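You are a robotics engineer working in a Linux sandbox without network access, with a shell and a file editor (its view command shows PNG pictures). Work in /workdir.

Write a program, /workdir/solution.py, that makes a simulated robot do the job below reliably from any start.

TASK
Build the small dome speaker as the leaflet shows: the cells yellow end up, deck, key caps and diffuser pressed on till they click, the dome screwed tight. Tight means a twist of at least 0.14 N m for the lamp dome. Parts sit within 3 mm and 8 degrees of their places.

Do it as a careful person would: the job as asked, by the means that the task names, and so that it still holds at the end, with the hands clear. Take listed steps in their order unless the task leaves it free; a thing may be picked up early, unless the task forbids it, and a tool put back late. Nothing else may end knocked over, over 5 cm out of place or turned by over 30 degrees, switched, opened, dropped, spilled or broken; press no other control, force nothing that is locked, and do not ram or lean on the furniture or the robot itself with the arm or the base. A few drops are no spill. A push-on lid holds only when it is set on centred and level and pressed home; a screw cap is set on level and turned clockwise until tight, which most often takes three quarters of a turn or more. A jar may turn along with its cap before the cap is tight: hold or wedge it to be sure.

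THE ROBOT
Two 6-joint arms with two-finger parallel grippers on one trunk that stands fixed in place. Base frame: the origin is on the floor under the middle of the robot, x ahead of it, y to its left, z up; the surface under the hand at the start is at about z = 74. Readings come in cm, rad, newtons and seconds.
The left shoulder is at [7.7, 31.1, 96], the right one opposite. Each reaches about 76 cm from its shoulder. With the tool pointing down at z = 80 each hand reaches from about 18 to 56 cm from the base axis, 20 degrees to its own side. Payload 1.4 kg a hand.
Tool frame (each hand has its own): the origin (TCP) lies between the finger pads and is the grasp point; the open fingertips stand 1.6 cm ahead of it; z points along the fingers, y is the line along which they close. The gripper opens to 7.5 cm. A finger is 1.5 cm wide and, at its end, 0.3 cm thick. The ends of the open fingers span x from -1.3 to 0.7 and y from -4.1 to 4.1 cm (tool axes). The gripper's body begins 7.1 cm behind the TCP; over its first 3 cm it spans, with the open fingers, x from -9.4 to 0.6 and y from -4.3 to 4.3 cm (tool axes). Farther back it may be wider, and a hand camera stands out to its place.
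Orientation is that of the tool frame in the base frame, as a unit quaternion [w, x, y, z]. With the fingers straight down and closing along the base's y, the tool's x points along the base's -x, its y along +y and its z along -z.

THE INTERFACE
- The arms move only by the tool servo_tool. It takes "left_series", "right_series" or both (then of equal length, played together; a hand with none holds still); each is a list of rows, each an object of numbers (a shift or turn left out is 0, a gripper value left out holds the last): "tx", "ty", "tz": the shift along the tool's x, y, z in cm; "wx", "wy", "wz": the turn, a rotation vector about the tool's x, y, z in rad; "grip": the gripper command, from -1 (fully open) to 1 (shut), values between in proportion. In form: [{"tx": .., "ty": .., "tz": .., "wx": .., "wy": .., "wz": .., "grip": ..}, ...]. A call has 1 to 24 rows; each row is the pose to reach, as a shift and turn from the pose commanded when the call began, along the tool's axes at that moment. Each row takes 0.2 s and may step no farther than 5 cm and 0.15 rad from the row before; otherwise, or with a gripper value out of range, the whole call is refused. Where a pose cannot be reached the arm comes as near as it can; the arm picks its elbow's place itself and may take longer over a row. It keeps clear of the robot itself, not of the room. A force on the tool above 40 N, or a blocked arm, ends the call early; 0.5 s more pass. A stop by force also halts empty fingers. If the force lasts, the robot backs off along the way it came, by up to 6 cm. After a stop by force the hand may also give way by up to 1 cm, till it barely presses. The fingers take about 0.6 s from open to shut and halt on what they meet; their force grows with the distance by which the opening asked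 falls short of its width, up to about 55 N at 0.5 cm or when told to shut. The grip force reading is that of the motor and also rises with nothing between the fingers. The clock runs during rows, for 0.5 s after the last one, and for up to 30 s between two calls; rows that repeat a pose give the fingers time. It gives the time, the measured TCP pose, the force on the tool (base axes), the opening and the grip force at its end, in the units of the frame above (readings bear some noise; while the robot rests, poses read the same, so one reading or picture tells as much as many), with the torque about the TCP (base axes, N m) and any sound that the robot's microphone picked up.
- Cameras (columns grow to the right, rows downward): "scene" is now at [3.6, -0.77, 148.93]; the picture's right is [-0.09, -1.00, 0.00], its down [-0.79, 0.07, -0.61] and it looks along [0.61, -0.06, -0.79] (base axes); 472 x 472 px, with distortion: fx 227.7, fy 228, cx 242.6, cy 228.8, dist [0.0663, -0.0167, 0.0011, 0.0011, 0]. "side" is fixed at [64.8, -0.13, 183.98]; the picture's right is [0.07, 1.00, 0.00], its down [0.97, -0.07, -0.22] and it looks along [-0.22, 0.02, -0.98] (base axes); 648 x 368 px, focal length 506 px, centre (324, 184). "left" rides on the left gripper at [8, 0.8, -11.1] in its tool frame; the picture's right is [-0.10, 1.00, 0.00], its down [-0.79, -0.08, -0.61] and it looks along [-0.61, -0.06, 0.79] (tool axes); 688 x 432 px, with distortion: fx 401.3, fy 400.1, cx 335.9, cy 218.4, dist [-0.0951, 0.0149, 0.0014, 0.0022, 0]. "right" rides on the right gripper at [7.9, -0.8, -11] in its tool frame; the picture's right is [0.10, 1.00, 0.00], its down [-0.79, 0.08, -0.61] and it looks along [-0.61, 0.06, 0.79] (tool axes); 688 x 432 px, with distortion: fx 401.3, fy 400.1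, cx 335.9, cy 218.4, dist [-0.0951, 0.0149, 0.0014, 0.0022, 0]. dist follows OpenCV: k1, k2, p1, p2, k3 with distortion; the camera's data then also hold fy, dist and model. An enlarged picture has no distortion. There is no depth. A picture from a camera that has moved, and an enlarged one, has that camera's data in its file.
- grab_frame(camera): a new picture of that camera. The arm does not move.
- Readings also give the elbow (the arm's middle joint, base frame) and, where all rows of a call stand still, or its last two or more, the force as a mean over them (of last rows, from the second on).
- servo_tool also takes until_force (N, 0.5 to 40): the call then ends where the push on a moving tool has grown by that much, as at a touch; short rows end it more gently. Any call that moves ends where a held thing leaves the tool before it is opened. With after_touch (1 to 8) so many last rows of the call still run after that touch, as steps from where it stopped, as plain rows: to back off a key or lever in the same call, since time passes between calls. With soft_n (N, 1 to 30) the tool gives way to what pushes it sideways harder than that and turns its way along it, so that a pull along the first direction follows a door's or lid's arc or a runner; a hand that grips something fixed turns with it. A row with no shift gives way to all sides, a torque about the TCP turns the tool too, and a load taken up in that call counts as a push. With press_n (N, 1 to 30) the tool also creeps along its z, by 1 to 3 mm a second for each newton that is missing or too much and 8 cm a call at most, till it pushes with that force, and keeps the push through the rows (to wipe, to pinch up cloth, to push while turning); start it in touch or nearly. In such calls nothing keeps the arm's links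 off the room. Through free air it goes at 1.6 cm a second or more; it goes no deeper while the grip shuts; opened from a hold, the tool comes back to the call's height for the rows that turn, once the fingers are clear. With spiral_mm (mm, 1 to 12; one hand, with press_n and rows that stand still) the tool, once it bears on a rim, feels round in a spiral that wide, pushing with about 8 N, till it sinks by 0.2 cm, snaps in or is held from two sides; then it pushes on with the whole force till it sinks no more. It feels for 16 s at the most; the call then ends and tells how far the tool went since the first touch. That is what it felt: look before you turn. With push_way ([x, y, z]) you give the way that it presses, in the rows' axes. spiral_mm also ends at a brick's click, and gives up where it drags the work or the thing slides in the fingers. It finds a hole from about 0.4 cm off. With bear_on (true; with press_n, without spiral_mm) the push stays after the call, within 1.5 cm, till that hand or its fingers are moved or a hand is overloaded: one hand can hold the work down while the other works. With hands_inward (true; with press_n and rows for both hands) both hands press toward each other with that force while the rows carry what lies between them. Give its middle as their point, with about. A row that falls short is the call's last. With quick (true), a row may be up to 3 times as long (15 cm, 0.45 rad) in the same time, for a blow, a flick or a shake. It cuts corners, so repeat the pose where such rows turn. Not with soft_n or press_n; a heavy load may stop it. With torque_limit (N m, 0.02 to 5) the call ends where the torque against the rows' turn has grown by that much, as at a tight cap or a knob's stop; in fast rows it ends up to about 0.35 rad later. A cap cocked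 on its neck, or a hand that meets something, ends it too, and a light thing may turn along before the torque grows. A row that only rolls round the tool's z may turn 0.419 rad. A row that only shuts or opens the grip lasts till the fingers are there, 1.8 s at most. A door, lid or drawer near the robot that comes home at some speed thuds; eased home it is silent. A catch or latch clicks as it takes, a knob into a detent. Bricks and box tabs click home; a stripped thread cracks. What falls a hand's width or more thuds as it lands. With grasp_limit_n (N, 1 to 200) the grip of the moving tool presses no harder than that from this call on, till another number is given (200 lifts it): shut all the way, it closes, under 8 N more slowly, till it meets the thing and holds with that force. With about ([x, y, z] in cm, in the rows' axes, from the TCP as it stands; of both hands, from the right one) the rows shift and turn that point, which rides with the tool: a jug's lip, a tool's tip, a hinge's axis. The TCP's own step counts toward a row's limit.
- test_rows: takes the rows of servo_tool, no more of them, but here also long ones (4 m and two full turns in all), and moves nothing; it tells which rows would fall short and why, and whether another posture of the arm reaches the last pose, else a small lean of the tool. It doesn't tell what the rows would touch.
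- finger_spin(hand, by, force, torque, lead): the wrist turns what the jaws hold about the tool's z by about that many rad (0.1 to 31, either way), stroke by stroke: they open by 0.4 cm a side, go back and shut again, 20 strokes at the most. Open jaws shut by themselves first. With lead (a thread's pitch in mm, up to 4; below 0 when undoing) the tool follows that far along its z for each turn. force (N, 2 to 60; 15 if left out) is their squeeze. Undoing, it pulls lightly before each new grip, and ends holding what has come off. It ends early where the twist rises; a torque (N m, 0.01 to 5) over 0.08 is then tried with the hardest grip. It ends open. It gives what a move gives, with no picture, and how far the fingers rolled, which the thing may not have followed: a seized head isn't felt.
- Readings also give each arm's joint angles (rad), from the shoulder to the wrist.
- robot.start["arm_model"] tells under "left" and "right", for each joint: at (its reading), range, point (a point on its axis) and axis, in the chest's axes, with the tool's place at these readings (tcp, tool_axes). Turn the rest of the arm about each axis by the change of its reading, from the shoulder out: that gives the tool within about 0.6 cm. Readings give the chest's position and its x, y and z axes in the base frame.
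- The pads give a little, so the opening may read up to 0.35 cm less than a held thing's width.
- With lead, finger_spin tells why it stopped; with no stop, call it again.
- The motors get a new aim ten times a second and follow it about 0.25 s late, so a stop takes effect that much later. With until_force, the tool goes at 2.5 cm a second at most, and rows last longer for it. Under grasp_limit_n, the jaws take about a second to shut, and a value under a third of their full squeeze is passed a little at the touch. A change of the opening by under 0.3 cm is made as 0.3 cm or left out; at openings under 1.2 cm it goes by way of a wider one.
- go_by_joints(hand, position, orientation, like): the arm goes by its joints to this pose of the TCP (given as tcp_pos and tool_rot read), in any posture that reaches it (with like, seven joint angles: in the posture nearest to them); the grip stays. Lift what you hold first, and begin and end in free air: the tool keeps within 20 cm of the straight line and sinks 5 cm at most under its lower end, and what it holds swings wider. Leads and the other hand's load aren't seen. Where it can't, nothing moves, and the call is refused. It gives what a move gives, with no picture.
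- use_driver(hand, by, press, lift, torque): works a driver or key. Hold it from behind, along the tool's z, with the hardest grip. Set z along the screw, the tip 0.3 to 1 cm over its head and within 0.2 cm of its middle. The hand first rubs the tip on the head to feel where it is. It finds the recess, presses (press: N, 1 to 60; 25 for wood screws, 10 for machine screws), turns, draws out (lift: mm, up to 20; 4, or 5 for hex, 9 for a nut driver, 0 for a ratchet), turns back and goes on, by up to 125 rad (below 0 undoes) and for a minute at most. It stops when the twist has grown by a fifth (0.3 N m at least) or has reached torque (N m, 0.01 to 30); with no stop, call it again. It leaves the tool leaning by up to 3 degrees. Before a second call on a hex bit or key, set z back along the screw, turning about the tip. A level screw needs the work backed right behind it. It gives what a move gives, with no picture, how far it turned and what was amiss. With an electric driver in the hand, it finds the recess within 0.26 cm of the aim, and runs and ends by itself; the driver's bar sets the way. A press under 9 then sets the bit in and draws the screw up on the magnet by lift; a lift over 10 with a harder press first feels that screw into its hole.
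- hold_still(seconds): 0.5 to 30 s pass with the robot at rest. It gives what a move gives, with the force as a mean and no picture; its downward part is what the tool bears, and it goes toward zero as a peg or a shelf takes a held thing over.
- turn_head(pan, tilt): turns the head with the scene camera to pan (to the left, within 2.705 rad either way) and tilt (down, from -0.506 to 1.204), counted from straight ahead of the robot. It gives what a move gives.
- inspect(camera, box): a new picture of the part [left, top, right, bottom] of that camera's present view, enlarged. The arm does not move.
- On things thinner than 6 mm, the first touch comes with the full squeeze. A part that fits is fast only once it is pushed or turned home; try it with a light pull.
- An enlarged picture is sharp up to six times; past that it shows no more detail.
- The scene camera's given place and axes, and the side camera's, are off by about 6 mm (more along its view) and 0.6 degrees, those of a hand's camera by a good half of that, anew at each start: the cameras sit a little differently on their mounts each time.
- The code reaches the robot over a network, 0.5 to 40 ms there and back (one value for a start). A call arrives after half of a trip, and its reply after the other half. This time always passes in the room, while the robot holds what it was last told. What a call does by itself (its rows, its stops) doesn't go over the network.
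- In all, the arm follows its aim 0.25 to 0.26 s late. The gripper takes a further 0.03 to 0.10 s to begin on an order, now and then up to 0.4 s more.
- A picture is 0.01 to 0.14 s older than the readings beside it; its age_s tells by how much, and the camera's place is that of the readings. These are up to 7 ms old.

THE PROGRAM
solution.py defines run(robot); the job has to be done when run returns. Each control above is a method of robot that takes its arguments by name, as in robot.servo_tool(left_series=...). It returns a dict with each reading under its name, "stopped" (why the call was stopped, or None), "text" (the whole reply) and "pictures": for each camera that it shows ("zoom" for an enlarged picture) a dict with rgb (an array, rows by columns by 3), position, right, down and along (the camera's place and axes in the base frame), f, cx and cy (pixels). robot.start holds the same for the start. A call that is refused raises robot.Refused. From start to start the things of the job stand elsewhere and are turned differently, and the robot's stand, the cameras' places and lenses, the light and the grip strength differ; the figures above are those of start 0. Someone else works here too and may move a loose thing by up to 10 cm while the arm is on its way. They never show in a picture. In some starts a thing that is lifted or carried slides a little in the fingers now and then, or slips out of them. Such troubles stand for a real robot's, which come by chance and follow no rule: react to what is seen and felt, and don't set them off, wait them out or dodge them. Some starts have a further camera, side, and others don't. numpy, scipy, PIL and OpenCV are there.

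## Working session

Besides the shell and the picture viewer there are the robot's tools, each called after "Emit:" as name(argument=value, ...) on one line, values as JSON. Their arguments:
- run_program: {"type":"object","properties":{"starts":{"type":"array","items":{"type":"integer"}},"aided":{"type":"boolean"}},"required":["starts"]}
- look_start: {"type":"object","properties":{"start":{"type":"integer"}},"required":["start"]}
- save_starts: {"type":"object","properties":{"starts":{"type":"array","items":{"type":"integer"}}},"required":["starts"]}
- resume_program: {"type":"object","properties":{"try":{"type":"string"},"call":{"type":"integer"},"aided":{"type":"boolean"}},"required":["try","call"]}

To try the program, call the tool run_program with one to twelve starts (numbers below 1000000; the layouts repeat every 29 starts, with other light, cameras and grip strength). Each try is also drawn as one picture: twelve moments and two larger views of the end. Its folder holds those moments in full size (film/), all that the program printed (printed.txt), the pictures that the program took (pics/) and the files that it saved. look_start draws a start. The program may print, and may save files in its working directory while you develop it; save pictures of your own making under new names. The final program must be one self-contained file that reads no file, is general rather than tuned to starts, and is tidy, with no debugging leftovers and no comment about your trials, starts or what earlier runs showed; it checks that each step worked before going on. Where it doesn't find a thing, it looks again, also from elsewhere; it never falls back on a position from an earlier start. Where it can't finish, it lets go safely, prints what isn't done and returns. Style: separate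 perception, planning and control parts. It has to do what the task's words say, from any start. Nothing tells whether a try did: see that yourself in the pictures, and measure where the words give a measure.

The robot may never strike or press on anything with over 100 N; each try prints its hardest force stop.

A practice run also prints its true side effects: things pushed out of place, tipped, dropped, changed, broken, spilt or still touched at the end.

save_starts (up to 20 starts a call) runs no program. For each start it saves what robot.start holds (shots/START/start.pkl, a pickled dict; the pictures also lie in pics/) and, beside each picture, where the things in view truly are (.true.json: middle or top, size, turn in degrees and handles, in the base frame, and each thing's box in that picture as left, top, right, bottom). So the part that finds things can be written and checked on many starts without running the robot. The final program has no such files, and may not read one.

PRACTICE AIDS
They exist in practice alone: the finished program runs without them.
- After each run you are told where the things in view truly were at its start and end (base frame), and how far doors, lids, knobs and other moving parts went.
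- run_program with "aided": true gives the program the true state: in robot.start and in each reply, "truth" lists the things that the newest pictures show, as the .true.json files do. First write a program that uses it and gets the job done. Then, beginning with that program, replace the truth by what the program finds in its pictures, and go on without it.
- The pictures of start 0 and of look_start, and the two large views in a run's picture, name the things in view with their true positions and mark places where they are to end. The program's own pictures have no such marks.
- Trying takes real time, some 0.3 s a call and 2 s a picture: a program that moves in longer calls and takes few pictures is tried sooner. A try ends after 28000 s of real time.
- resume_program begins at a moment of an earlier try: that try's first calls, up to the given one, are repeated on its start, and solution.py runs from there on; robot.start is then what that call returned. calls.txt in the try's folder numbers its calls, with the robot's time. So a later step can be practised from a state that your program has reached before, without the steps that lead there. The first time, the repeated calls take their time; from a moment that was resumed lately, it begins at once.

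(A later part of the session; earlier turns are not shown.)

Emit:
run_program(starts=[0,1,2,3,4,6,7,8,10,11,12,13], aided=true)

```text
start 0: the program ran to its end; ended at 1130 s after 1139 calls; force stops 0; side effects: none; picture: runs/020_start0/film.png
truly, at the start (base frame, cm): speaker foot middle [49.0, -6.7, 79.2], turned 94.0 degrees; battery cell middle [44.7, 22.7, 76.1], turned -90.0 degrees; battery cell middle [44.7, 17.2, 76.1], turned -90.0 degrees; circuit board middle [54.0, 23.2, 75.1], turned -65.0 degrees; spacer sleeve middle [44.7, 33.7, 75.2], turned -90.0 degrees; spacer sleeve middle [44.7, 28.2, 75.2], turned -90.0 degrees; speaker driver middle [54.0, 35.2, 75.4], turned -120.0 degrees; grille sleeve middle [50.4, -40.2, 78.9], turned -102.0 degrees; lamp deck middle [53.7, -26.1, 75.4], turned -67.0 degrees; power key cap middle [45.4, -19.7, 74.9], turned -102.0 degrees; light key cap middle [44.4, -24.1, 74.9], turned -102.0 degrees; light diffuser middle [40.7, -41.2, 76.3], turned -102.0 degrees; lamp dome middle [43.8, -31.8, 77.6], turned -102.0 degrees; right speaker tray middle [48.9, -31.7, 74.7], turned -102.0 degrees; left speaker tray middle [50.5, 27.7, 74.7], turned -90.0 degrees
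truly, at the end (base frame, cm): speaker foot middle [32.8, 0.5, 79.2], turned -96.0 degrees; battery cell middle [31.0, 2.1, 77.5], turned 113.0 degrees; battery cell middle [30.7, -0.6, 77.5], turned -127.0 degrees; circuit board middle [32.8, 0.6, 80.2], turned -96.0 degrees; spacer sleeve middle [33.2, 3.7, 80.5], turned -147.0 degrees; spacer sleeve middle [32.5, -2.6, 80.5], turned -146.0 degrees; speaker driver middle [32.8, 0.5, 82.3], turned -96.0 degrees; grille sleeve middle [32.8, 0.6, 79.5], turned -48.0 degrees; lamp deck middle [32.8, 0.5, 84.5], turned -97.0 degrees; power key cap middle [29.8, 2.8, 85.1], turned 10.0 degrees; light key cap middle [29.3, -1.0, 85.1], turned -90.0 degrees; light diffuser middle [32.8, 0.5, 86.4], turned -50.0 degrees; lamp dome middle [32.8, 0.5, 87.7], turned -50.0 degrees; right speaker tray middle [48.9, -31.7, 74.7], turned -102.0 degrees; left speaker tray middle [50.5, 27.7, 74.7], turned -90.0 degrees
103 FAULT ('speaker', 'cell', -5, 6, 20)
110 the speaker is not where it was
581 FAULT ('speaker', 'deck', 4, -7, -15)
587 the speaker is not where it was
956 FAULT ('speaker', 'stroke', -3, 5, 10)
965 the dome is not under the hand
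The speaker is built.

start 1: the program ran to its end; ended at 1194 s after 1218 calls; force stops 0; side effects: none; picture: runs/020_start1/film.png
truly, at the start (base frame, cm): speaker foot middle [57.6, -11.0, 79.2], turned 130.0 degrees; battery cell middle [44.7, 12.7, 76.1], turned -90.0 degrees; battery cell middle [44.7, 7.2, 76.1], turned -90.0 degrees; circuit board middle [54.0, 13.2, 75.1], turned -65.0 degrees; spacer sleeve middle [44.7, 23.7, 75.2], turned -90.0 degrees; spacer sleeve middle [44.7, 18.2, 75.2], turned -90.0 degrees; speaker driver middle [54.0, 25.2, 75.4], turned -120.0 degrees; grille sleeve middle [56.3, -47.7, 78.9], turned -85.0 degrees; lamp deck middle [55.3, -33.3, 75.4], turned -50.0 degrees; power key cap middle [45.4, -29.7, 74.9], turned -85.0 degrees; light key cap middle [45.8, -34.2, 74.9], turned -85.0 degrees; light diffuser middle [47.5, -51.6, 76.3], turned -85.0 degrees; lamp dome middle [47.5, -41.7, 77.6], turned -85.0 degrees; right speaker tray middle [52.4, -40.1, 74.7], turned -85.0 degrees; left speaker tray middle [50.5, 17.7, 74.7], turned -90.0 degrees
truly, at the end (base frame, cm): speaker foot middle [32.8, -1.0, 79.2], turned -98.0 degrees; battery cell middle [31.0, 0.5, 77.5], turned -27.0 degrees; battery cell middle [30.6, -2.1, 77.5], turned -119.0 degrees; circuit board middle [32.8, -1.1, 80.2], turned -99.0 degrees; spacer sleeve middle [33.2, 2.1, 80.5], turned -139.0 degrees; spacer sleeve middle [32.3, -4.2, 80.5], turned -128.0 degrees; speaker driver middle [32.8, -1.0, 82.3], turned -98.0 degrees; grille sleeve middle [32.8, -1.0, 79.5], turned -24.0 degrees; lamp deck middle [32.8, -1.0, 84.6], turned -98.0 degrees; power key cap middle [29.7, 1.3, 85.1], turned 48.0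 degrees; light key cap middle [29.2, -2.5, 85.1], turned -44.0 degrees; light diffuser middle [32.8, -1.0, 86.4], turned -54.0 degrees; lamp dome middle [32.8, -1.0, 87.7], turned -23.0 degrees; right speaker tray middle [52.4, -40.1, 74.7], turned -85.0 degrees; left speaker tray middle [50.5, 17.7, 74.7], turned -90.0 degrees
229 FAULT ('speaker', 'board', -6, -5, -25)
235 the speaker is not where it was
626 FAULT ('speaker', 'red key cap', -2, 8, 20)
626 the right hand has no free way
703 the speaker is not where it was
922 FAULT ('loose', 'dome', -3, 2, 0)
926 the dome is not under the hand
The speaker is built.

start 2: the program ran to its end; ended at 1193 s after 1192 calls; force stops 0; side effects: none; picture: runs/020_start2/film.png
truly, at the start (base frame, cm): speaker foot middle [48.2, -15.2, 79.2], turned -96.0 degrees; battery cell middle [44.7, 7.7, 76.1], turned -90.0 degrees; battery cell middle [44.7, 2.2, 76.1], turned -90.0 degrees; circuit board middle [54.0, 8.2, 75.1], turned -65.0 degrees; spacer sleeve middle [44.7, 18.7, 75.2], turned -90.0 degrees; spacer sleeve middle [44.7, 13.2, 75.2], turned -90.0 degrees; speaker driver middle [54.0, 20.2, 75.4], turned -120.0 degrees; grille sleeve middle [53.0, -52.8, 78.9], turned -99.0 degrees; lamp deck middle [55.5, -38.5, 75.4], turned -64.0 degrees; power key cap middle [46.8, -32.6, 74.9], turned -99.0 degrees; light key cap middle [46.1, -37.0, 74.9], turned -99.0 degrees; light diffuser middle [43.4, -54.3, 76.3], turned -99.0 degrees; lamp dome middle [45.9, -44.8, 77.6], turned -99.0 degrees; right speaker tray middle [51.1, -44.4, 74.7], turned -99.0 degrees; left speaker tray middle [50.5, 12.7, 74.7], turned -90.0 degrees
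truly, at the end (base frame, cm): speaker foot middle [32.5, -2.0, 79.2], turned -100.0 degrees; battery cell middle [30.3, -2.9, 77.5], turned -120.0 degrees; battery cell middle [30.7, -0.3, 77.5], turned 149.0 degrees; circuit board middle [32.4, -2.0, 80.2], turned -100.0 degrees; spacer sleeve middle [33.0, 1.1, 80.5], turned -131.0 degrees; spacer sleeve middle [31.9, -5.1, 80.5], turned -141.0 degrees; speaker driver middle [32.4, -2.0, 82.3], turned -100.0 degrees; grille sleeve middle [32.4, -2.0, 79.5], turned -45.0 degrees; lamp deck middle [32.4, -2.0, 84.6], turned -100.0 degrees; power key cap middle [29.5, 0.5, 85.1], turned -129.0 degrees; light key cap middle [28.9, -3.3, 85.1], turned -69.0 degrees; light diffuser middle [32.4, -2.0, 86.4], turned -51.0 degrees; lamp dome middle [32.4, -2.0, 87.7], turned -50.0 degrees; right speaker tray middle [51.1, -44.4, 74.7], turned -99.0 degrees
276 FAULT ('speaker', 'spacer', 2, 9, 10)
282 the speaker is not where it was
494 FAULT ('loose', 'grille', 2, 2, 0)
498 the grille is not under the hand
601 the right hand was stopped on its way
812 FAULT ('speaker', 'diffuser', -4, -6, 25)
819 the speaker is not where it was
The speaker is built.

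start 3: the program ran to its end; ended at 1093 s after 1120 calls; force stops 0; side effects: none; picture: runs/020_start3/film.png
truly, at the start (base frame, cm): speaker foot middle [56.6, -2.4, 79.2], turned 102.0 degrees; battery cell middle [44.7, 17.7, 76.1], turned -90.0 degrees; battery cell middle [44.7, 12.2, 76.1], turned -90.0 degrees; circuit board middle [54.0, 18.2, 75.1], turned -65.0 degrees; spacer sleeve middle [44.7, 28.7, 75.2], turned -90.0 degrees; spacer sleeve middle [44.7, 23.2, 75.2], turned -90.0 degrees; speaker driver middle [54.0, 30.2, 75.4], turned -120.0 degrees; grille sleeve middle [51.1, -45.8, 78.9], turned -104.0 degrees; lamp deck middle [54.8, -31.7, 75.4], turned -69.0 degrees; power key cap middle [46.6, -25.2, 74.9], turned -104.0 degrees; light key cap middle [45.5, -29.5, 74.9], turned -104.0 degrees; light diffuser middle [41.4, -46.5, 76.3], turned -104.0 degrees; lamp dome middle [44.7, -37.2, 77.6], turned -104.0 degrees; right speaker tray middle [49.8, -37.2, 74.7], turned -104.0 degrees; left speaker tray middle [50.5, 22.7, 74.7], turned -90.0 degrees; speaker leaflet middle [77.1, -11.4, 87.3], turned -87.0 degrees
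truly, at the end (base frame, cm): speaker foot middle [33.2, -0.4, 79.2], turned -102.0 degrees; battery cell middle [30.9, -1.4, 77.5], turned -134.0 degrees; battery cell middle [31.5, 1.3, 77.5], turned -45.0 degrees; circuit board middle [33.2, -0.5, 80.2], turned -102.0 degrees; spacer sleeve middle [32.5, -3.6, 80.5], turned -144.0 degrees; spacer sleeve middle [33.9, 2.7, 80.5], turned -121.0 degrees; speaker driver middle [33.2, -0.4, 82.3], turned -102.0 degrees; grille sleeve middle [33.2, -0.5, 79.5], turned -34.0 degrees; lamp deck middle [33.2, -0.4, 84.6], turned -103.0 degrees; power key cap middle [30.4, 2.1, 85.1], turned 12.0 degrees; light key cap middle [29.6, -1.6, 85.1], turned -77.0 degrees; light diffuser middle [33.2, -0.4, 86.4], turned -58.0 degrees; lamp dome middle [33.2, -0.4, 87.7], turned -47.0 degrees; right speaker tray middle [49.8, -37.3, 74.7], turned -103.0 degrees; left speaker tray middle [50.5, 22.7, 74.7], turned -90.0 degrees
80 FAULT ('loose', 'cell', 2, -2, 0)
84 the cell is not under the hand
401 FAULT ('speaker', 'driver', -7, 2, -20)
407 the speaker is not where it was
808 FAULT ('speaker', 'dome', 2, -3, 15)
814 the speaker has been moved
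The speaker is built.

start 4: the program ran to its end; ended at 1130 s after 1166 calls; force stops 0; side effects: none; picture: runs/020_start4/film.png
truly, at the start (base frame, cm): speaker foot middle [51.3, -21.6, 79.2], turned 77.0 degrees; battery cell middle [44.7, 7.7, 76.1], turned -90.0 degrees; battery cell middle [44.7, 2.2, 76.1], turned -90.0 degrees; circuit board middle [54.0, 8.2, 75.1], turned -65.0 degrees; spacer sleeve middle [44.7, 18.7, 75.2], turned -90.0 degrees; spacer sleeve middle [44.7, 13.2, 75.2], turned -90.0 degrees; speaker driver middle [54.0, 20.2, 75.4], turned -120.0 degrees; grille sleeve middle [55.6, -52.1, 78.9], turned -81.0 degrees; lamp deck middle [53.7, -37.8, 75.4], turned -46.0 degrees; power key cap middle [43.6, -34.8, 74.9], turned -81.0 degrees; light key cap middle [44.3, -39.2, 74.9], turned -81.0 degrees; light diffuser middle [47.0, -56.5, 76.3], turned -81.0 degrees; lamp dome middle [46.5, -46.7, 77.6], turned -81.0 degrees; right speaker tray middle [51.2, -44.7, 74.7], turned -81.0 degrees; left speaker tray middle [50.5, 12.7, 74.7], turned -90.0 degrees
truly, at the end (base frame, cm): speaker foot middle [32.9, -0.4, 79.2], turned -94.0 degrees; battery cell middle [31.0, 1.1, 77.5], turned -25.0 degrees; battery cell middle [30.8, -1.5, 77.5], turned -104.0 degrees; circuit board middle [32.9, -0.3, 80.2], turned -94.0 degrees; spacer sleeve middle [32.6, -3.6, 80.5], turned -125.0 degrees; spacer sleeve middle [33.1, 2.9, 80.5], turned -126.0 degrees; speaker driver middle [32.9, -0.3, 82.3], turned -94.0 degrees; grille sleeve middle [32.9, -0.3, 79.5], turned 5.0 degrees; lamp deck middle [32.9, -0.4, 84.6], turned -95.0 degrees; power key cap middle [29.8, 1.8, 85.1], turned -96.0 degrees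; light key cap middle [29.5, -2.0, 85.1], turned -45.0 degrees; light diffuser middle [32.9, -0.4, 86.4], turned 14.0 degrees; lamp dome middle [32.9, -0.4, 87.7], turned -6.0 degrees; right speaker tray middle [51.2, -44.7, 74.7], turned -81.0 degrees
25 FAULT ('loose', 'foot', 3, -2, 20)
30 the foot is not under the hand
486 FAULT ('speaker', 'grille', -3, -8, 25)
492 the speaker is not where it was
733 FAULT ('speaker', 'yellow key cap', 2, 2, -10)
739 the speaker has been moved
The speaker is built.

start 6: the program ran to its end; ended at 1190 s after 1218 calls; force stops 0; side effects: none; picture: runs/020_start6/film.png
truly, at the start (base frame, cm): speaker foot middle [54.3, -13.7, 79.2], turned -90.0 degrees; battery cell middle [49.7, 7.7, 76.1], turned -90.0 degrees; battery cell middle [49.7, 2.2, 76.1], turned -90.0 degrees; circuit board middle [59.0, 8.2, 75.1], turned -65.0 degrees; spacer sleeve middle [49.7, 18.7, 75.2], turned -90.0 degrees; spacer sleeve middle [49.7, 13.2, 75.2], turned -90.0 degrees; speaker driver middle [59.0, 20.2, 75.4], turned -120.0 degrees; grille sleeve middle [59.7, -55.2, 78.9], turned -94.0 degrees; lamp deck middle [60.9, -40.7, 75.4], turned -59.0 degrees; power key cap middle [51.8, -35.6, 74.9], turned -94.0 degrees; light key cap middle [51.5, -40.1, 74.9], turned -94.0 degrees; light diffuser middle [50.3, -57.5, 76.3], turned -94.0 degrees; lamp dome middle [51.9, -47.8, 77.6], turned -94.0 degrees; right speaker tray middle [57.0, -47.0, 74.7], turned -94.0 degrees; left speaker tray middle [55.5, 12.7, 74.7], turned -90.0 degrees
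truly, at the end (base frame, cm): speaker foot middle [32.3, -0.5, 79.2], turned -84.0 degrees; battery cell middle [30.2, 0.6, 77.5], turned 156.0 degrees; battery cell middle [30.5, -2.1, 77.5], turned -102.0 degrees; circuit board middle [32.4, -0.5, 80.2], turned -83.0 degrees; spacer sleeve middle [32.7, -3.7, 80.5], turned -134.0 degrees; spacer sleeve middle [31.9, 2.7, 80.5], turned -115.0 degrees; speaker driver middle [32.3, -0.5, 82.3], turned -83.0 degrees; grille sleeve middle [32.3, -0.5, 79.5], turned -80.0 degrees; lamp deck middle [32.3, -0.5, 84.6], turned -84.0 degrees; power key cap middle [28.9, 1.0, 85.1], turned -109.0 degrees; light key cap middle [29.3, -2.8, 85.1], turned -39.0 degrees; light diffuser middle [32.3, -0.5, 86.4], turned -8.0 degrees; lamp dome middle [32.3, -0.5, 87.7], turned -24.0 degrees; right speaker tray middle [57.0, -47.0, 74.7], turned -94.0 degrees
102 FAULT ('speaker', 'cell', 2, 2, -10)
109 the speaker has been moved
329 the spacer is not under the hand
369 FAULT ('speaker', 'spacer', -1, 1, 10)
537 FAULT ('speaker', 'grille', 2, -2, 10)
544 the speaker has been moved
895 FAULT ('speaker', 'dome', -6, 6, -20)
902 the speaker is not where it was
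The speaker is built.

start 7: the program ran to its end; ended at 973 s after 990 calls; force stops 0; side effects: none; picture: runs/020_start7/film.png
truly, at the start (base frame, cm): speaker foot middle [57.0, -4.2, 79.2], turned 68.0 degrees; battery cell middle [44.7, 22.7, 76.1], turned -90.0 degrees; battery cell middle [44.7, 17.2, 76.1], turned -90.0 degrees; circuit board middle [54.0, 23.2, 75.1], turned -65.0 degrees; spacer sleeve middle [44.7, 33.7, 75.2], turned -90.0 degrees; spacer sleeve middle [44.7, 28.2, 75.2], turned -90.0 degrees; speaker driver middle [54.0, 35.2, 75.4], turned -120.0 degrees; grille sleeve middle [52.3, -37.2, 78.9], turned -92.0 degrees; lamp deck middle [53.0, -22.7, 75.4], turned -57.0 degrees; power key cap middle [43.7, -17.9, 74.9], turned -92.0 degrees; light key cap middle [43.5, -22.4, 74.9], turned -92.0 degrees; light diffuser middle [43.0, -39.9, 76.3], turned -92.0 degrees; lamp dome middle [44.3, -30.2, 77.6], turned -92.0 degrees; left speaker tray middle [50.5, 27.7, 74.7], turned -90.0 degrees; right speaker tray middle [49.3, -29.1, 74.7], turned -92.0 degrees
truly, at the end (base frame, cm): speaker foot middle [32.3, -0.4, 79.2], turned -49.0 degrees; battery cell middle [29.9, -0.7, 77.5], turned -178.0 degrees; battery cell middle [31.7, -2.7, 77.5], turned -77.0 degrees; circuit board middle [32.3, -0.4, 80.2], turned -49.0 degrees; spacer sleeve middle [30.2, 2.0, 80.5], turned -138.0 degrees; spacer sleeve middle [34.4, -2.9, 80.5], turned -147.0 degrees; speaker driver middle [32.3, -0.4, 82.3], turned -49.0 degrees; grille sleeve middle [32.4, -0.4, 79.5], turned -78.0 degrees; lamp deck middle [32.3, -0.4, 84.6], turned -50.0 degrees; power key cap middle [28.6, -1.1, 85.1], turned -98.0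 degrees; light key cap middle [31.1, -4.0, 85.1], turned -30.0 degrees; light diffuser middle [32.3, -0.4, 86.4], turned -19.0 degrees; lamp dome middle [32.3, -0.4, 87.7], turned -49.0 degrees; left speaker tray middle [50.5, 27.7, 74.7], turned -90.0 degrees; right speaker tray middle [49.3, -29.1, 74.7], turned -92.0 degrees
49 FAULT ('slide', 'foot', 0.2, 0.4, 5)
109 FAULT ('slide', 'cell', 0.3, 0.3, 8)
237 FAULT ('slide', 'board', 0.2, -0.2, -8)
288 FAULT ('slide', 'spacer', -0.2, 0.2, 10)
393 FAULT ('slide', 'driver', 0.3, 0.2, 8)
452 FAULT ('slide', 'grille', 0.3, -0.4, 6)
511 FAULT ('slide', 'deck', 0.3, 0.1, -7)
567 FAULT ('slide', 'red key cap', 0.2, 0.1, 10)
680 FAULT ('slide', 'diffuser', 0.3, -0.3, 10)
733 FAULT ('slide', 'dome', -0.3, 0.4, -10)
The speaker is built.

start 8: the program ran to its end; ended at 965 s after 994 calls; force stops 0; side effects: none; picture: runs/020_start8/film.png
truly, at the start (base frame, cm): speaker foot middle [58.5, -3.8, 79.2], turned 47.0 degrees; battery cell middle [45.8, 22.7, 76.1], turned -89.0 degrees; battery cell middle [45.8, 17.2, 76.1], turned -89.0 degrees; circuit board middle [55.1, 23.3, 75.1], turned -64.0 degrees; spacer sleeve middle [45.6, 33.7, 75.2], turned -89.0 degrees; spacer sleeve middle [45.7, 28.2, 75.2], turned -89.0 degrees; speaker driver middle [54.9, 35.3, 75.4], turned -119.0 degrees; grille sleeve middle [48.9, -39.0, 78.9], turned -110.0 degrees; lamp deck middle [54.1, -25.5, 75.4], turned -75.0 degrees; power key cap middle [46.7, -18.0, 74.9], turned -110.0 degrees; light key cap middle [45.2, -22.3, 74.9], turned -110.0 degrees; light diffuser middle [39.2, -38.7, 76.3], turned -110.0 degrees; lamp dome middle [43.5, -29.8, 77.6], turned -110.0 degrees; right speaker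 tray middle [48.6, -30.4, 74.7], turned -110.0 degrees; left speaker tray middle [51.5, 27.7, 74.7], turned -89.0 degrees
truly, at the end (base frame, cm): speaker foot middle [24.7, 7.0, 79.2], turned -24.0 degrees; battery cell middle [22.6, 5.7, 77.5], turned -162.0 degrees; battery cell middle [25.1, 4.6, 77.5], turned -53.0 degrees; circuit board middle [24.7, 7.0, 80.2], turned -23.0 degrees; spacer sleeve middle [27.7, 5.7, 80.5], turned -143.0 degrees; spacer sleeve middle [21.8, 8.3, 80.5], turned -152.0 degrees; speaker driver middle [24.7, 6.9, 82.3], turned -24.0 degrees; grille sleeve middle [24.7, 6.9, 79.5], turned -64.0 degrees; lamp deck middle [24.7, 7.0, 84.6], turned -24.0 degrees; power key cap middle [21.6, 4.7, 85.1], turned -83.0 degrees; light key cap middle [25.1, 3.2, 85.1], turned -24.0 degrees; light diffuser middle [24.7, 7.0, 86.4], turned -23.0 degrees; lamp dome middle [24.7, 7.0, 87.7], turned -54.0 degrees; right speaker tray middle [48.6, -30.4, 74.7], turned -110.0 degrees; left speaker tray middle [51.5, 27.7, 74.7], turned -89.0 degrees
31 FAULT ('site', '', 25, 7, -40)
The speaker is built.

start 10: the program ran to its end; ended at 963 s after 1010 calls; force stops 0; side effects: none; picture: runs/020_start10/film.png
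truly, at the start (base frame, cm): speaker foot middle [55.1, -11.0, 79.2], turned -83.0 degrees; battery cell middle [44.7, 17.7, 76.1], turned -90.0 degrees; battery cell middle [44.7, 12.2, 76.1], turned -90.0 degrees; circuit board middle [54.0, 18.2, 75.1], turned -65.0 degrees; spacer sleeve middle [44.7, 23.2, 75.2], turned -90.0 degrees; speaker driver middle [54.0, 30.2, 75.4], turned -120.0 degrees; grille sleeve middle [55.6, -44.7, 78.9], turned -83.0 degrees; lamp deck middle [54.2, -30.2, 75.4], turned -48.0 degrees; power key cap middle [44.3, -26.9, 74.9], turned -83.0 degrees; light key cap middle [44.8, -31.3, 74.9], turned -83.0 degrees; light diffuser middle [46.8, -48.7, 76.3], turned -83.0 degrees; lamp dome middle [46.7, -38.9, 77.6], turned -83.0 degrees; right speaker tray middle [51.5, -37.1, 74.7], turned -83.0 degrees; left speaker tray middle [50.5, 22.7, 74.7], turned -90.0 degrees
truly, at the end (base frame, cm): speaker foot middle [35.7, -8.7, 79.2], turned -137.0 degrees; battery cell middle [35.4, -6.3, 77.5], turned -77.0 degrees; battery cell middle [33.4, -8.1, 77.5], turned -157.0 degrees; circuit board middle [35.7, -8.7, 80.2], turned -137.0 degrees; spacer sleeve middle [38.1, -6.5, 80.5], turned -135.0 degrees; speaker driver middle [35.7, -8.7, 82.3], turned -137.0 degrees; grille sleeve middle [35.7, -8.7, 79.5], turned -41.0 degrees; lamp deck middle [35.7, -8.7, 84.6], turned -137.0 degrees; power key cap middle [34.8, -5.0, 85.1], turned -10.0 degrees; light key cap middle [32.1, -7.6, 85.1], turned -89.0 degrees; light diffuser middle [35.7, -8.7, 86.4], turned -19.0 degrees; lamp dome middle [35.7, -8.7, 87.7], turned -40.0 degrees; right speaker tray middle [51.5, -37.1, 74.7], turned -83.0 degrees; left speaker tray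 middle [50.5, 22.7, 74.7], turned -90.0 degrees
26 FAULT ('site', '', 35, -8, -130)
The speaker is built.

start 11: the program ran to its end; ended at 1084 s after 1045 calls; force stops 0; side effects: none; picture: runs/020_start11/film.png
truly, at the start (base frame, cm): speaker foot middle [50.9, -11.8, 79.2], turned 117.0 degrees; battery cell middle [49.7, 17.7, 76.1], turned -90.0 degrees; battery cell middle [49.7, 12.2, 76.1], turned -90.0 degrees; circuit board middle [59.0, 18.2, 75.1], turned -65.0 degrees; speaker driver middle [59.0, 30.2, 75.4], turned -120.0 degrees; grille sleeve middle [56.5, -44.6, 78.9], turned -97.0 degrees; lamp deck middle [58.6, -30.2, 75.4], turned -62.0 degrees; light diffuser middle [47.1, -46.5, 76.3], turned -97.0 degrees; lamp dome middle [49.2, -36.9, 77.6], turned -97.0 degrees; right speaker tray middle [54.3, -36.3, 74.7], turned -97.0 degrees; left speaker tray middle [55.5, 22.7, 74.7], turned -90.0 degrees
truly, at the end (base frame, cm): speaker foot middle [32.8, -0.1, 79.2], turned -90.0 degrees; battery cell middle [30.8, -1.4, 77.5], turned -129.0 degrees; battery cell middle [30.8, 1.2, 77.5], turned -30.0 degrees; circuit board middle [32.8, -0.1, 80.2], turned -90.0 degrees; speaker driver middle [32.8, -0.1, 82.3], turned -90.0 degrees; grille sleeve middle [32.8, -0.1, 79.5], turned -38.0 degrees; lamp deck middle [32.8, -0.1, 84.6], turned -90.0 degrees; power key cap middle [30.9, -20.4, 75.0], turned 20.0 degrees; light key cap middle [35.1, -26.5, 74.9], turned -64.0 degrees; light diffuser middle [52.6, -38.1, 75.5], turned 116.0 degrees; lamp dome middle [47.1, -28.9, 77.6], turned -48.0 degrees; right speaker tray middle [41.9, -30.9, 74.7], turned -71.0 degrees; left speaker tray middle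 [55.5, 22.7, 74.7], turned -90.0 degrees
232 FAULT ('drop', 'board', 0)
238 the board slipped out of the fingers
330 FAULT ('drop', 'spacer', 0)
336 the spacer slipped out of the fingers
609 FAULT ('drop', 'deck', 0)
615 the deck slipped out of the fingers
716 FAULT ('drop', 'red key cap', 0)
723 the red key cap slipped out of the fingers
771 the speaker is not where it was
812 the red key cap is not where it was
834 the red key cap is not where it was
887 the red key cap is nowhere to be seen
938 the red key cap is nowhere to be seen
988 the red key cap is nowhere to be seen
1037 the red key cap is nowhere to be seen
Stopped because the red key cap is nowhere to be seen. Not done: fit the red key cap, fit the yellow key cap, fit the diffuser, fit the dome, screw the dome tight.

start 12: the program ran to its end; ended at 1102 s after 1063 calls; force stops 0; side effects: none; picture: runs/020_start12/film.png
truly, at the start (base frame, cm): speaker foot middle [55.8, 0.0, 79.2], turned -109.0 degrees; battery cell middle [44.7, 22.7, 76.1], turned -90.0 degrees; battery cell middle [44.7, 17.2, 76.1], turned -90.0 degrees; circuit board middle [54.0, 23.2, 75.1], turned -65.0 degrees; spacer sleeve middle [44.7, 33.7, 75.2], turned -90.0 degrees; spacer sleeve middle [44.7, 28.2, 75.2], turned -90.0 degrees; speaker driver middle [54.0, 35.2, 75.4], turned -120.0 degrees; grille sleeve middle [51.3, -40.0, 78.9], turned -101.0 degrees; lamp deck middle [54.2, -25.8, 75.4], turned -66.0 degrees; power key cap middle [45.7, -19.6, 74.9], turned -101.0 degrees; light key cap middle [44.9, -24.0, 74.9], turned -101.0 degrees; light diffuser middle [41.7, -41.2, 76.3], turned -101.0 degrees; lamp dome middle [44.5, -31.8, 77.6], turned -101.0 degrees; right speaker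 tray middle [49.6, -31.5, 74.7], turned -101.0 degrees; left speaker tray middle [50.5, 27.7, 74.7], turned -90.0 degrees
truly, at the end (base frame, cm): speaker foot middle [31.8, -0.7, 79.2], turned -79.0 degrees; battery cell middle [29.5, 0.3, 77.5], turned 151.0 degrees; battery cell middle [30.1, -2.4, 77.5], turned -110.0 degrees; circuit board middle [31.8, -0.6, 80.2], turned -79.0 degrees; spacer sleeve middle [31.2, 2.4, 80.5], turned -138.0 degrees; spacer sleeve middle [32.4, -3.8, 80.5], turned -140.0 degrees; speaker driver middle [31.7, -0.7, 82.3], turned -79.0 degrees; grille sleeve middle [31.8, -0.7, 79.5], turned -36.0 degrees; lamp deck middle [31.8, -0.7, 84.6], turned -79.0 degrees; light key cap middle [28.9, -3.1, 85.1], turned -71.0 degrees; light diffuser middle [55.6, -33.1, 75.5], turned 12.0 degrees; lamp dome middle [44.5, -31.8, 77.6], turned -101.0 degrees; right speaker tray middle [49.6, -31.5, 74.7], turned -101.0 degrees; left speaker tray middle [50.5, 27.7, 74.7], turned -90.0 degrees
48 FAULT ('drop', 'foot', 0)
100 FAULT ('drop', 'cell', 0)
107 the cell slipped out of the fingers
304 the spacer is not where it was
444 FAULT ('drop', 'driver', 0)
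450 the driver slipped out of the fingers
553 FAULT ('drop', 'grille', 0)
776 FAULT ('drop', 'diffuser', 0)
782 the diffuser slipped out of the fingers
805 the diffuser is not where it was
827 the diffuser is not where it was
852 the diffuser is not where it was
910 the diffuser is not where it was
955 the diffuser is not where it was
1008 the diffuser is nowhere to be seen
1055 the diffuser is nowhere to be seen
Stopped because the diffuser is nowhere to be seen. Not done: fit the diffuser, fit the dome, screw the dome tight.

start 13: the program ran to its end; ended at 521 s after 487 calls; force stops 0; side effects: none; picture: runs/020_start13/film.png
truly, at the start (base frame, cm): speaker foot middle [56.0, -5.7, 79.2], turned 103.0 degrees; battery cell middle [44.7, 12.7, 76.1], turned -90.0 degrees; battery cell middle [44.7, 7.2, 76.1], turned -90.0 degrees; circuit board middle [54.0, 13.2, 75.1], turned -65.0 degrees; spacer sleeve middle [44.7, 18.2, 75.2], turned -90.0 degrees; speaker driver middle [54.0, 25.2, 75.4], turned -120.0 degrees; grille sleeve middle [55.3, -49.1, 78.9], turned -86.0 degrees; lamp deck middle [54.5, -34.6, 75.4], turned -51.0 degrees; light key cap middle [45.0, -35.4, 74.9], turned -86.0 degrees; light diffuser middle [46.3, -52.8, 76.3], turned -86.0 degrees; lamp dome middle [46.6, -43.0, 77.6], turned -86.0 degrees; left speaker tray middle [50.5, 17.7, 74.7], turned -90.0 degrees; right speaker tray middle [51.5, -41.4, 74.7], turned -86.0 degrees
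truly, at the end (base frame, cm): speaker foot middle [33.1, -0.3, 79.2], turned -100.0 degrees; battery cell middle [30.9, -1.3, 77.5], turned -129.0 degrees; battery cell middle [31.4, 1.4, 77.5], turned -30.0 degrees; circuit board middle [43.5, 13.4, 75.7], turned -66.0 degrees; spacer sleeve middle [44.7, 18.2, 75.2], turned -90.0 degrees; speaker driver middle [54.0, 25.2, 75.4], turned -120.0 degrees; grille sleeve middle [55.3, -49.1, 78.9], turned -86.0 degrees; lamp deck middle [54.5, -34.6, 75.4], turned -51.0 degrees; power key cap middle [44.7, -30.9, 74.9], turned -86.0 degrees; light key cap middle [45.0, -35.4, 74.9], turned -86.0 degrees; light diffuser middle [46.3, -52.8, 76.3], turned -86.0 degrees; lamp dome middle [46.6, -43.0, 77.6], turned -86.0 degrees; right speaker tray middle [51.5, -41.4, 74.7], turned -86.0 degrees; left speaker tray middle [50.5, 17.7, 74.7], turned -90.0 degrees
227 FAULT ('drop', 'board', -12, 0, 6)
237 the board slipped out of the fingers
261 the board is not where it was
281 the board is not where it was
303 the board is not where it was
324 the board is not where it was
377 the board is nowhere to be seen
428 the board is nowhere to be seen
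479 the board is nowhere to be seen
Stopped because the board is nowhere to be seen. Not done: fit the board, fit the spacer, fit the spacer, fit the driver, fit the grille, fit the deck, fit the red key cap, fit the yellow key cap, fit the diffuser, fit the dome, screw the dome tight.
```

```bash
cd /workdir; sed -n '/FAULT.*red key/,$p' runs/020_start11/log.txt | cut -c1-210 | head -60; echo; grep -B12 -A6 "TROUBLE the right hand was stopped" runs/020_start2/log.txt | cut -c1-260; grep -B5 -A3 "no free way" runs/020_start1/log.txt | cut -c1-200
```

```text
[716 712s] FAULT ('drop', 'red key cap', 0)
[718 714s] clamp gap 0.0
[723 723s] travel r [28.58  1.62 89.23] h130 t5 miss [-0.04 -0.11  0.54] gap 0.0
[723 723s] TROUBLE the red key cap slipped out of the fingers
[729 732s] travel l [25. 45. 98.] h34 t-0 miss [ 0.2  -0.    0.03] gap 7.45
[733 741s] travel r [ 24. -48.  98.] h-40 t-0 miss [ 0.34 -0.06 -0.22] gap 0.99
[740 741s]   sight p150 h speaker OK sc 0.60 n 289 col 0.57 sur 10 d [ 0.1  -0.29  0.12] [-0.4 -0.4  0.4]
[740 741s]   sight p148 h dome OK sc 0.66 n 42 col 0.62 sur 0 d [-0.04  0.02  0.07] [ 0.1  0.2 -0. ] err [-1.09 -0.26 -0.41]  lean 0.0/0
[740 741s]   sight p147 h yellow key cap OK sc 0.76 n 22 col 0.65 sur 0 d [ 0.01 -0.01 -0.02] [-0. -0.  0.] err [-1.19 -0.23 -0.4 ]  lean 0.0/0
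[740 741s]   sight p148 h diffuser OK sc 0.38 n 15 col 0.69 sur 0 d [ 0.01 -0.02  0.01] [-0.1 -0.  -0. ] err [-1.27 -0.26 -0.46]  lean 0.0/0
[740 741s] find red key cap True [ 48.15 -22.25  74.75] -9
[740 741s] STEP fit red key cap
[744 748s] travel l [22.56 19.33 98.6 ] h-65 t40 miss [0.18 0.14 0.18] gap 7.45
[747 753s] travel r [ 46.74 -22.51  81.27] h10 t20 miss [ 0.22 -0.12  0.39] gap 2.41
[748 753s]   sight p152 r red key cap OK sc 0.30 n 76 col 0.56 sur 3 d [-0.05 -0.08 -0.15] [ 0.1  0.1 -0. ] err [-1.35 -0.2  -0.39]  lean 0.0/90
[751 758s] travel r [ 47.98 -22.34  78.04] h11 t4 miss [ 0.13 -0.06  0.23] gap 2.41
[752 758s]   sight p153 r red key cap OK sc 0.37 n 73 col 0.60 sur 6 d [ 0.2   0.16 -0.23] [0.2 0.  0. ] err [-1.29 -0.16 -0.45]  lean 0.0/90
[756 761s] lower r to 0.90 left 0.84 miss [-0.06  0.13  0.84] [0.09 0.05 0.02] F [ 4.2  0.9 -0.5]
[757 761s]   sight p154 r red key cap OK sc 0.41 n 74 col 0.59 sur 3 d [ 0.12  0.05 -0.11] [-0.6 -0.2  0. ] err [-1.27 -0.16 -0.45]  lean 0.0/90
[761 764s] lower r to 0.00 left 0.01 miss [0.02 0.06 0.01] [-0.06 -0.08 -0.23] F [ 4.   0.6 -1.2]
[762 770s] clamp gap 1.3
[764 771s]   sight p155 r red key cap NO sc 0.36 n 52 col 0.57 sur -1/-1 d [-0.05 -0.17  0.37] [ 12.6 -24.7  -0.6] err [-1.15  0.01 -0.41]  lean 1.9/91
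[769 781s] travel r [28.53  1.63 89.25] h130 t4 miss [-0.4  -0.38  0.12] gap 1.33
[771 781s]   sight p156 r deck OK sc 0.36 n 377 col 0.38 sur 8 d [-0.02  0.14  0.01] [ 0.2  0.  -0.1] err [-1.1   0.03 -0.12] yaw 0.4 lean 1.0/0
[771 781s]   sight p157 l deck NO sc 0.05 n 383 col 0.58 sur -1 d [-0.04  0.23  0.  ] [0.3 0.7 0.1] err [-1.1   0.03 -0.12] yaw 0.4 lean 1.0/0
[771 781s]   sight p157 l grille NO sc 0.02 n 82 col 0.66 sur -1 d [-0.15  0.1   0.05] [-0.6 -0.4 -0.1] err [-1.19 -0.01 -0.11]  lean 0.8/0
[771 781s]   sight p156 r deck OK sc 0.37 n 381 col 0.38 sur 1 d [0.   0.01 0.01] [ 0.1  0.1 -0.1] err [-1.1   0.03 -0.12] yaw 0.4 lean 1.0/0
[771 781s]   sight p157 l deck NO sc 0.06 n 403 col 0.67 sur -1/-1 d [-0.11 -1.42  0.17] [ 1.  -0.5 -0.1] err [-1.1   0.03 -0.12] yaw 0.4 lean 1.0/0
[771 781s]   sight p157 l grille NO sc 0.13 n 79 col 0.61 sur -1/-1 d [-1.35  1.66 -0.02] [-0.4  0.3  1.8] err [-1.19 -0.01 -0.11]  lean 0.8/0
[771 781s] TROUBLE the speaker is not where it was
[776 791s] travel l [25. 45. 98.] h34 t-0 miss [ 0.36 -0.41 -0.17] gap 7.45
[780 800s] travel r [ 24. -48.  98.] h-40 t-0 miss [ 0.59  0.9  -1.45] gap 1.33
[787 800s]   sight p161 h dome NO sc 0.01 n 42 col 0.01 sur -1/-1 d [-0.13  0.03 -0.  ] [-0. -0.  0.] err [ 21.93  28.36 -17.03]  lean 0.0/159
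[787 800s]   sight p160 h yellow key cap NO sc 0.05 n 22 col 0.30 sur -1/-1 d [ 0.03 -0.46  0.  ] [0. 0. 0.]
[787 800s]   sight p161 h diffuser NO sc 0.04 n 15 col 0.06 sur -1/-1 d [0.23 0.1  0.  ] [-0. -0. -0.] err [ 24.25  27.46 -14.59]  lean 0.0/85
[787 800s] find speaker True [31.27 -0.13 80.02] -90
[787 800s] find dome False [ 48.13 -37.14   3.42] -0
[787 800s] find yellow key cap False [ 48.03 -29.3    0.73] 0
[787 800s] find diffuser True [61.27  9.16 76.09] -0
[789 812s] travel l [25.18  7.12 95.46] h-50 t20 miss [0.34 0.06 0.06] gap 7.45
[790 812s]   sight p165 l speaker OK sc 0.63 n 421 col 0.37 sur 17 d [ 0.14  0.4  -0.43] [-0.2  0.4  0.3]
[792 820s] travel l [25. 45. 98.] h34 t-0 miss [0.26 0.28 0.  ] gap 7.45
[794 821s] travel r [ 24. -48.  98.] h-40 t-0 miss [ 0.27  0.68 -1.09] gap 1.33
[797 826s] travel r [ 28.8  -20.07  77.78] h20 t4 miss [ 0.1  -0.42 -0.18] gap 1.3
[798 826s]   sight p166 r red key cap NO sc 0.30 n 50 col 0.24 sur -1/-1 d [ 0.1  -0.11 -0.06] [ 10.  -18.   -0.8] err [-1.3   0.08 -0.28]  lean 0.6/92
[801 830s] lower r to -1.00 left 0.40 miss [ 0.54 -0.14  0.4 ] [ 0.95 -0.6   0.06] F [-2.3 -1.4 10.7]
[805 833s]   sight p167 r red key cap OK sc 0.30 n 73 col 0.54 sur 2 d [ 0.05 -0.28  0.3 ] [-0.3  0.  -0. ] err [-1.18  0.03 -0.65]  lean 0.0/90
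[805 833s] STEP fit red key cap
[808 839s] travel l [22.34 19.29 98.69] h-65 t40 miss [ 0.   -0.05 -0.07] gap 7.45
[811 842s] travel r [ 28.39 -20.91  80.87] h22 t20 miss [ 0.47 -0.07 -0.15] gap 2.41
[812 842s]   sight p168 r red key cap NO sc 0.32 n 77 col 0.36 sur -1/-1 d [-0.    0.    0.11] [ 1.   0.3 -0. ] err [-1.18  0.03 -0.65]  lean 0.0/90
[812 842s] TROUBLE the red key cap is not where it was
[818 851s] travel l [25. 45. 98.] h34 t-0 miss [ 0.37 -0.19 -0.03] gap 7.45
[821 856s] travel r [ 24. -48.  98.] h-40 t-0 miss [0.13 0.01 0.  ] gap 2.41
[828 856s]   sight p174 h speaker OK sc 0.61 n 289 col 0.55 sur 4 d [ 0.02 -0.11  0.04] [-1.  -0.2 -0.1]
[828 856s]   sight p170 h diffuser NO sc 0.31 n 14 col 0.79 sur -1/-1 d [-0.05  0.15  0.  ] [-0. -0. -0.] err [ 8.67 47.25  0.57]  lean 0.0/90
[828 856s] find dome True [ 47.18 -29.79  77.42] -0
[828 856s] find red key cap True [ 29.55 -20.49  74.75] -0
[828 856s] find yellow key cap True [ 33.77 -26.65  74.75] 0
[828 856s] find diffuser True [61.22  9.28 76.09] -0

[576 558s] DONE grille [ 0.01 -0.01 -0.01 -0.    0.    2.62] [('speaker foot', [32.3, -0.5, 79.2], -80.0), ('grille sleeve', [32.3, -0.5, 79.5], -25.0), ('lamp deck', [53.7, -41.7, 75.4], -63.0)]
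[576 558s] STEP fit deck
[580 565s] travel r [ 52.24 -38.73  82.97] h-11 t20 miss [-0.1   0.19  0.5 ] gap 6.12
[581 565s]   sight p123 r deck OK sc 0.60 n 400 col 0.79 sur 5 d [ 2.13 -3.02 -0.14] [-0.8  0.   0.4] err [-0.39 -0.81 -0.69] yaw -0.4 lean 0.4/0
[584 572s] travel r [ 53.15 -42.49  78.65] h-3 t4 miss [0.15 0.01 0.37] gap 6.12
[585 572s]   sight p124 r deck OK sc 0.60 n 420 col 0.86 sur 6 d [-0.02 -0.12  0.03] [-0.5 -0.1 -0.2] err [-0.45 -0.82 -0.68] yaw -0.6 lean 0.5/0
[590 576s] lower r to 0.95 left 0.79 miss [-0.06 -0.1   0.79] [ 0.2  -0.25  0.14] F [ 3.3 -0.8 -0.2]
[591 576s]   sight p125 r deck OK sc 0.63 n 404 col 0.86 sur 3 d [ 0.01 -0.04  0.06] [-0.5 -0.1 -0.2] err [-0.46 -0.83 -0.66] yaw -0.6 lean 0.6/0
[596 580s] lower r to 0.00 left -0.16 miss [-0.04 -0.   -0.16] [ 0.03  0.02 -0.02] F [-7.4  1.9  0.3]
[597 581s] clamp gap 4.79
[599 582s]   sight p126 r deck OK sc 0.62 n 389 col 0.86 sur 1 d [-0.02 -0.06  0.02] [-0.3  0.1 -0.1] err [-0.43 -0.74 -0.62] yaw -0.6 lean 1.6/1
[601 586s] TEXT servo_tool heard: thud | stopped in row 1 (right hand): the held thing left the tool; the commanded pose is now the measured one
[601 586s] TROUBLE the right hand was stopped on its way
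[607 594s] travel l [25. 45. 98.] h34 t-0 miss [-0.18 -0.05 -0.2 ] gap 7.49
[609 598s] travel r [ 24. -48.  98.] h-40 t-0 miss [ 0.36 -0.04 -0.09] gap 1.01
[616 598s]   sight p132 h speaker OK sc 0.66 n 233 col 0.76 sur 3 d [ 0.01 -0.18  0.13] [-0.1 -0.1 -0.2]
[616 598s]   sight p130 h dome OK sc 0.71 n 45 col 0.77 sur 0 d [-0.08  0.06  0.16] [-0.1  0.4 -0. ] err [-0.41 -0.76 -0.64]  lean 0.0/0
[616 598s]   sight p130 h red key cap OK sc 0.82 n 21 col 0.58 sur 0 d [ 0.01 -0.01 -0.02] [-0. -0.  0.] err [-0.31 -0.67 -0.64]  lean 0.0/0
[616 598s]   sight p130 h yellow key cap OK sc 0.78 n 22 col 0.65 sur 0 d [ 0.01 -0.01 -0.01] [-0. -0.  0.] err [-0.35 -0.74 -0.64]  lean 0.0/0
[620 588s]   sight p126 r red key cap OK sc 0.62 n 75 col 0.69 sur 7 d [-0.1   0.04  0.05] [-0.4  0.6 -0. ] err [-1.07 -1.04 -0.56]  lean 0.0/0
[623 591s] lower r to 0.00 left -0.02 miss [-0.07 -0.07 -0.02] [0.01 0.25 0.03] F [0.6 0.1 0.2]
[624 592s] clamp gap 1.07
[626 593s]   sight p127 r red key cap OK sc 0.73 n 42 col 0.60 sur 0 d [-0.02  0.    0.02] [ 0.1  1.  -0. ] err [-1.02 -1.01 -0.54]  lean 1.3/1
[626 593s] FAULT ('speaker', 'red key cap', -2, 8, 20)
[626 593s] TROUBLE the right hand has no free way
[631 601s] travel l [25. 45. 98.] h34 t-0 miss [-0.12  0.03  0.02] gap 7.45
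[634 605s] travel r [ 24. -48.  98.] h-40 t-0 miss [-0.04 -0.03 -0.13] gap 1.07
[641 605s]   sight p133 h speaker NO sc 0.09 n 294 col 0.51 sur -1/-1 d [4.09 0.51 0.06] [-0.8  0.5 12.2]
```

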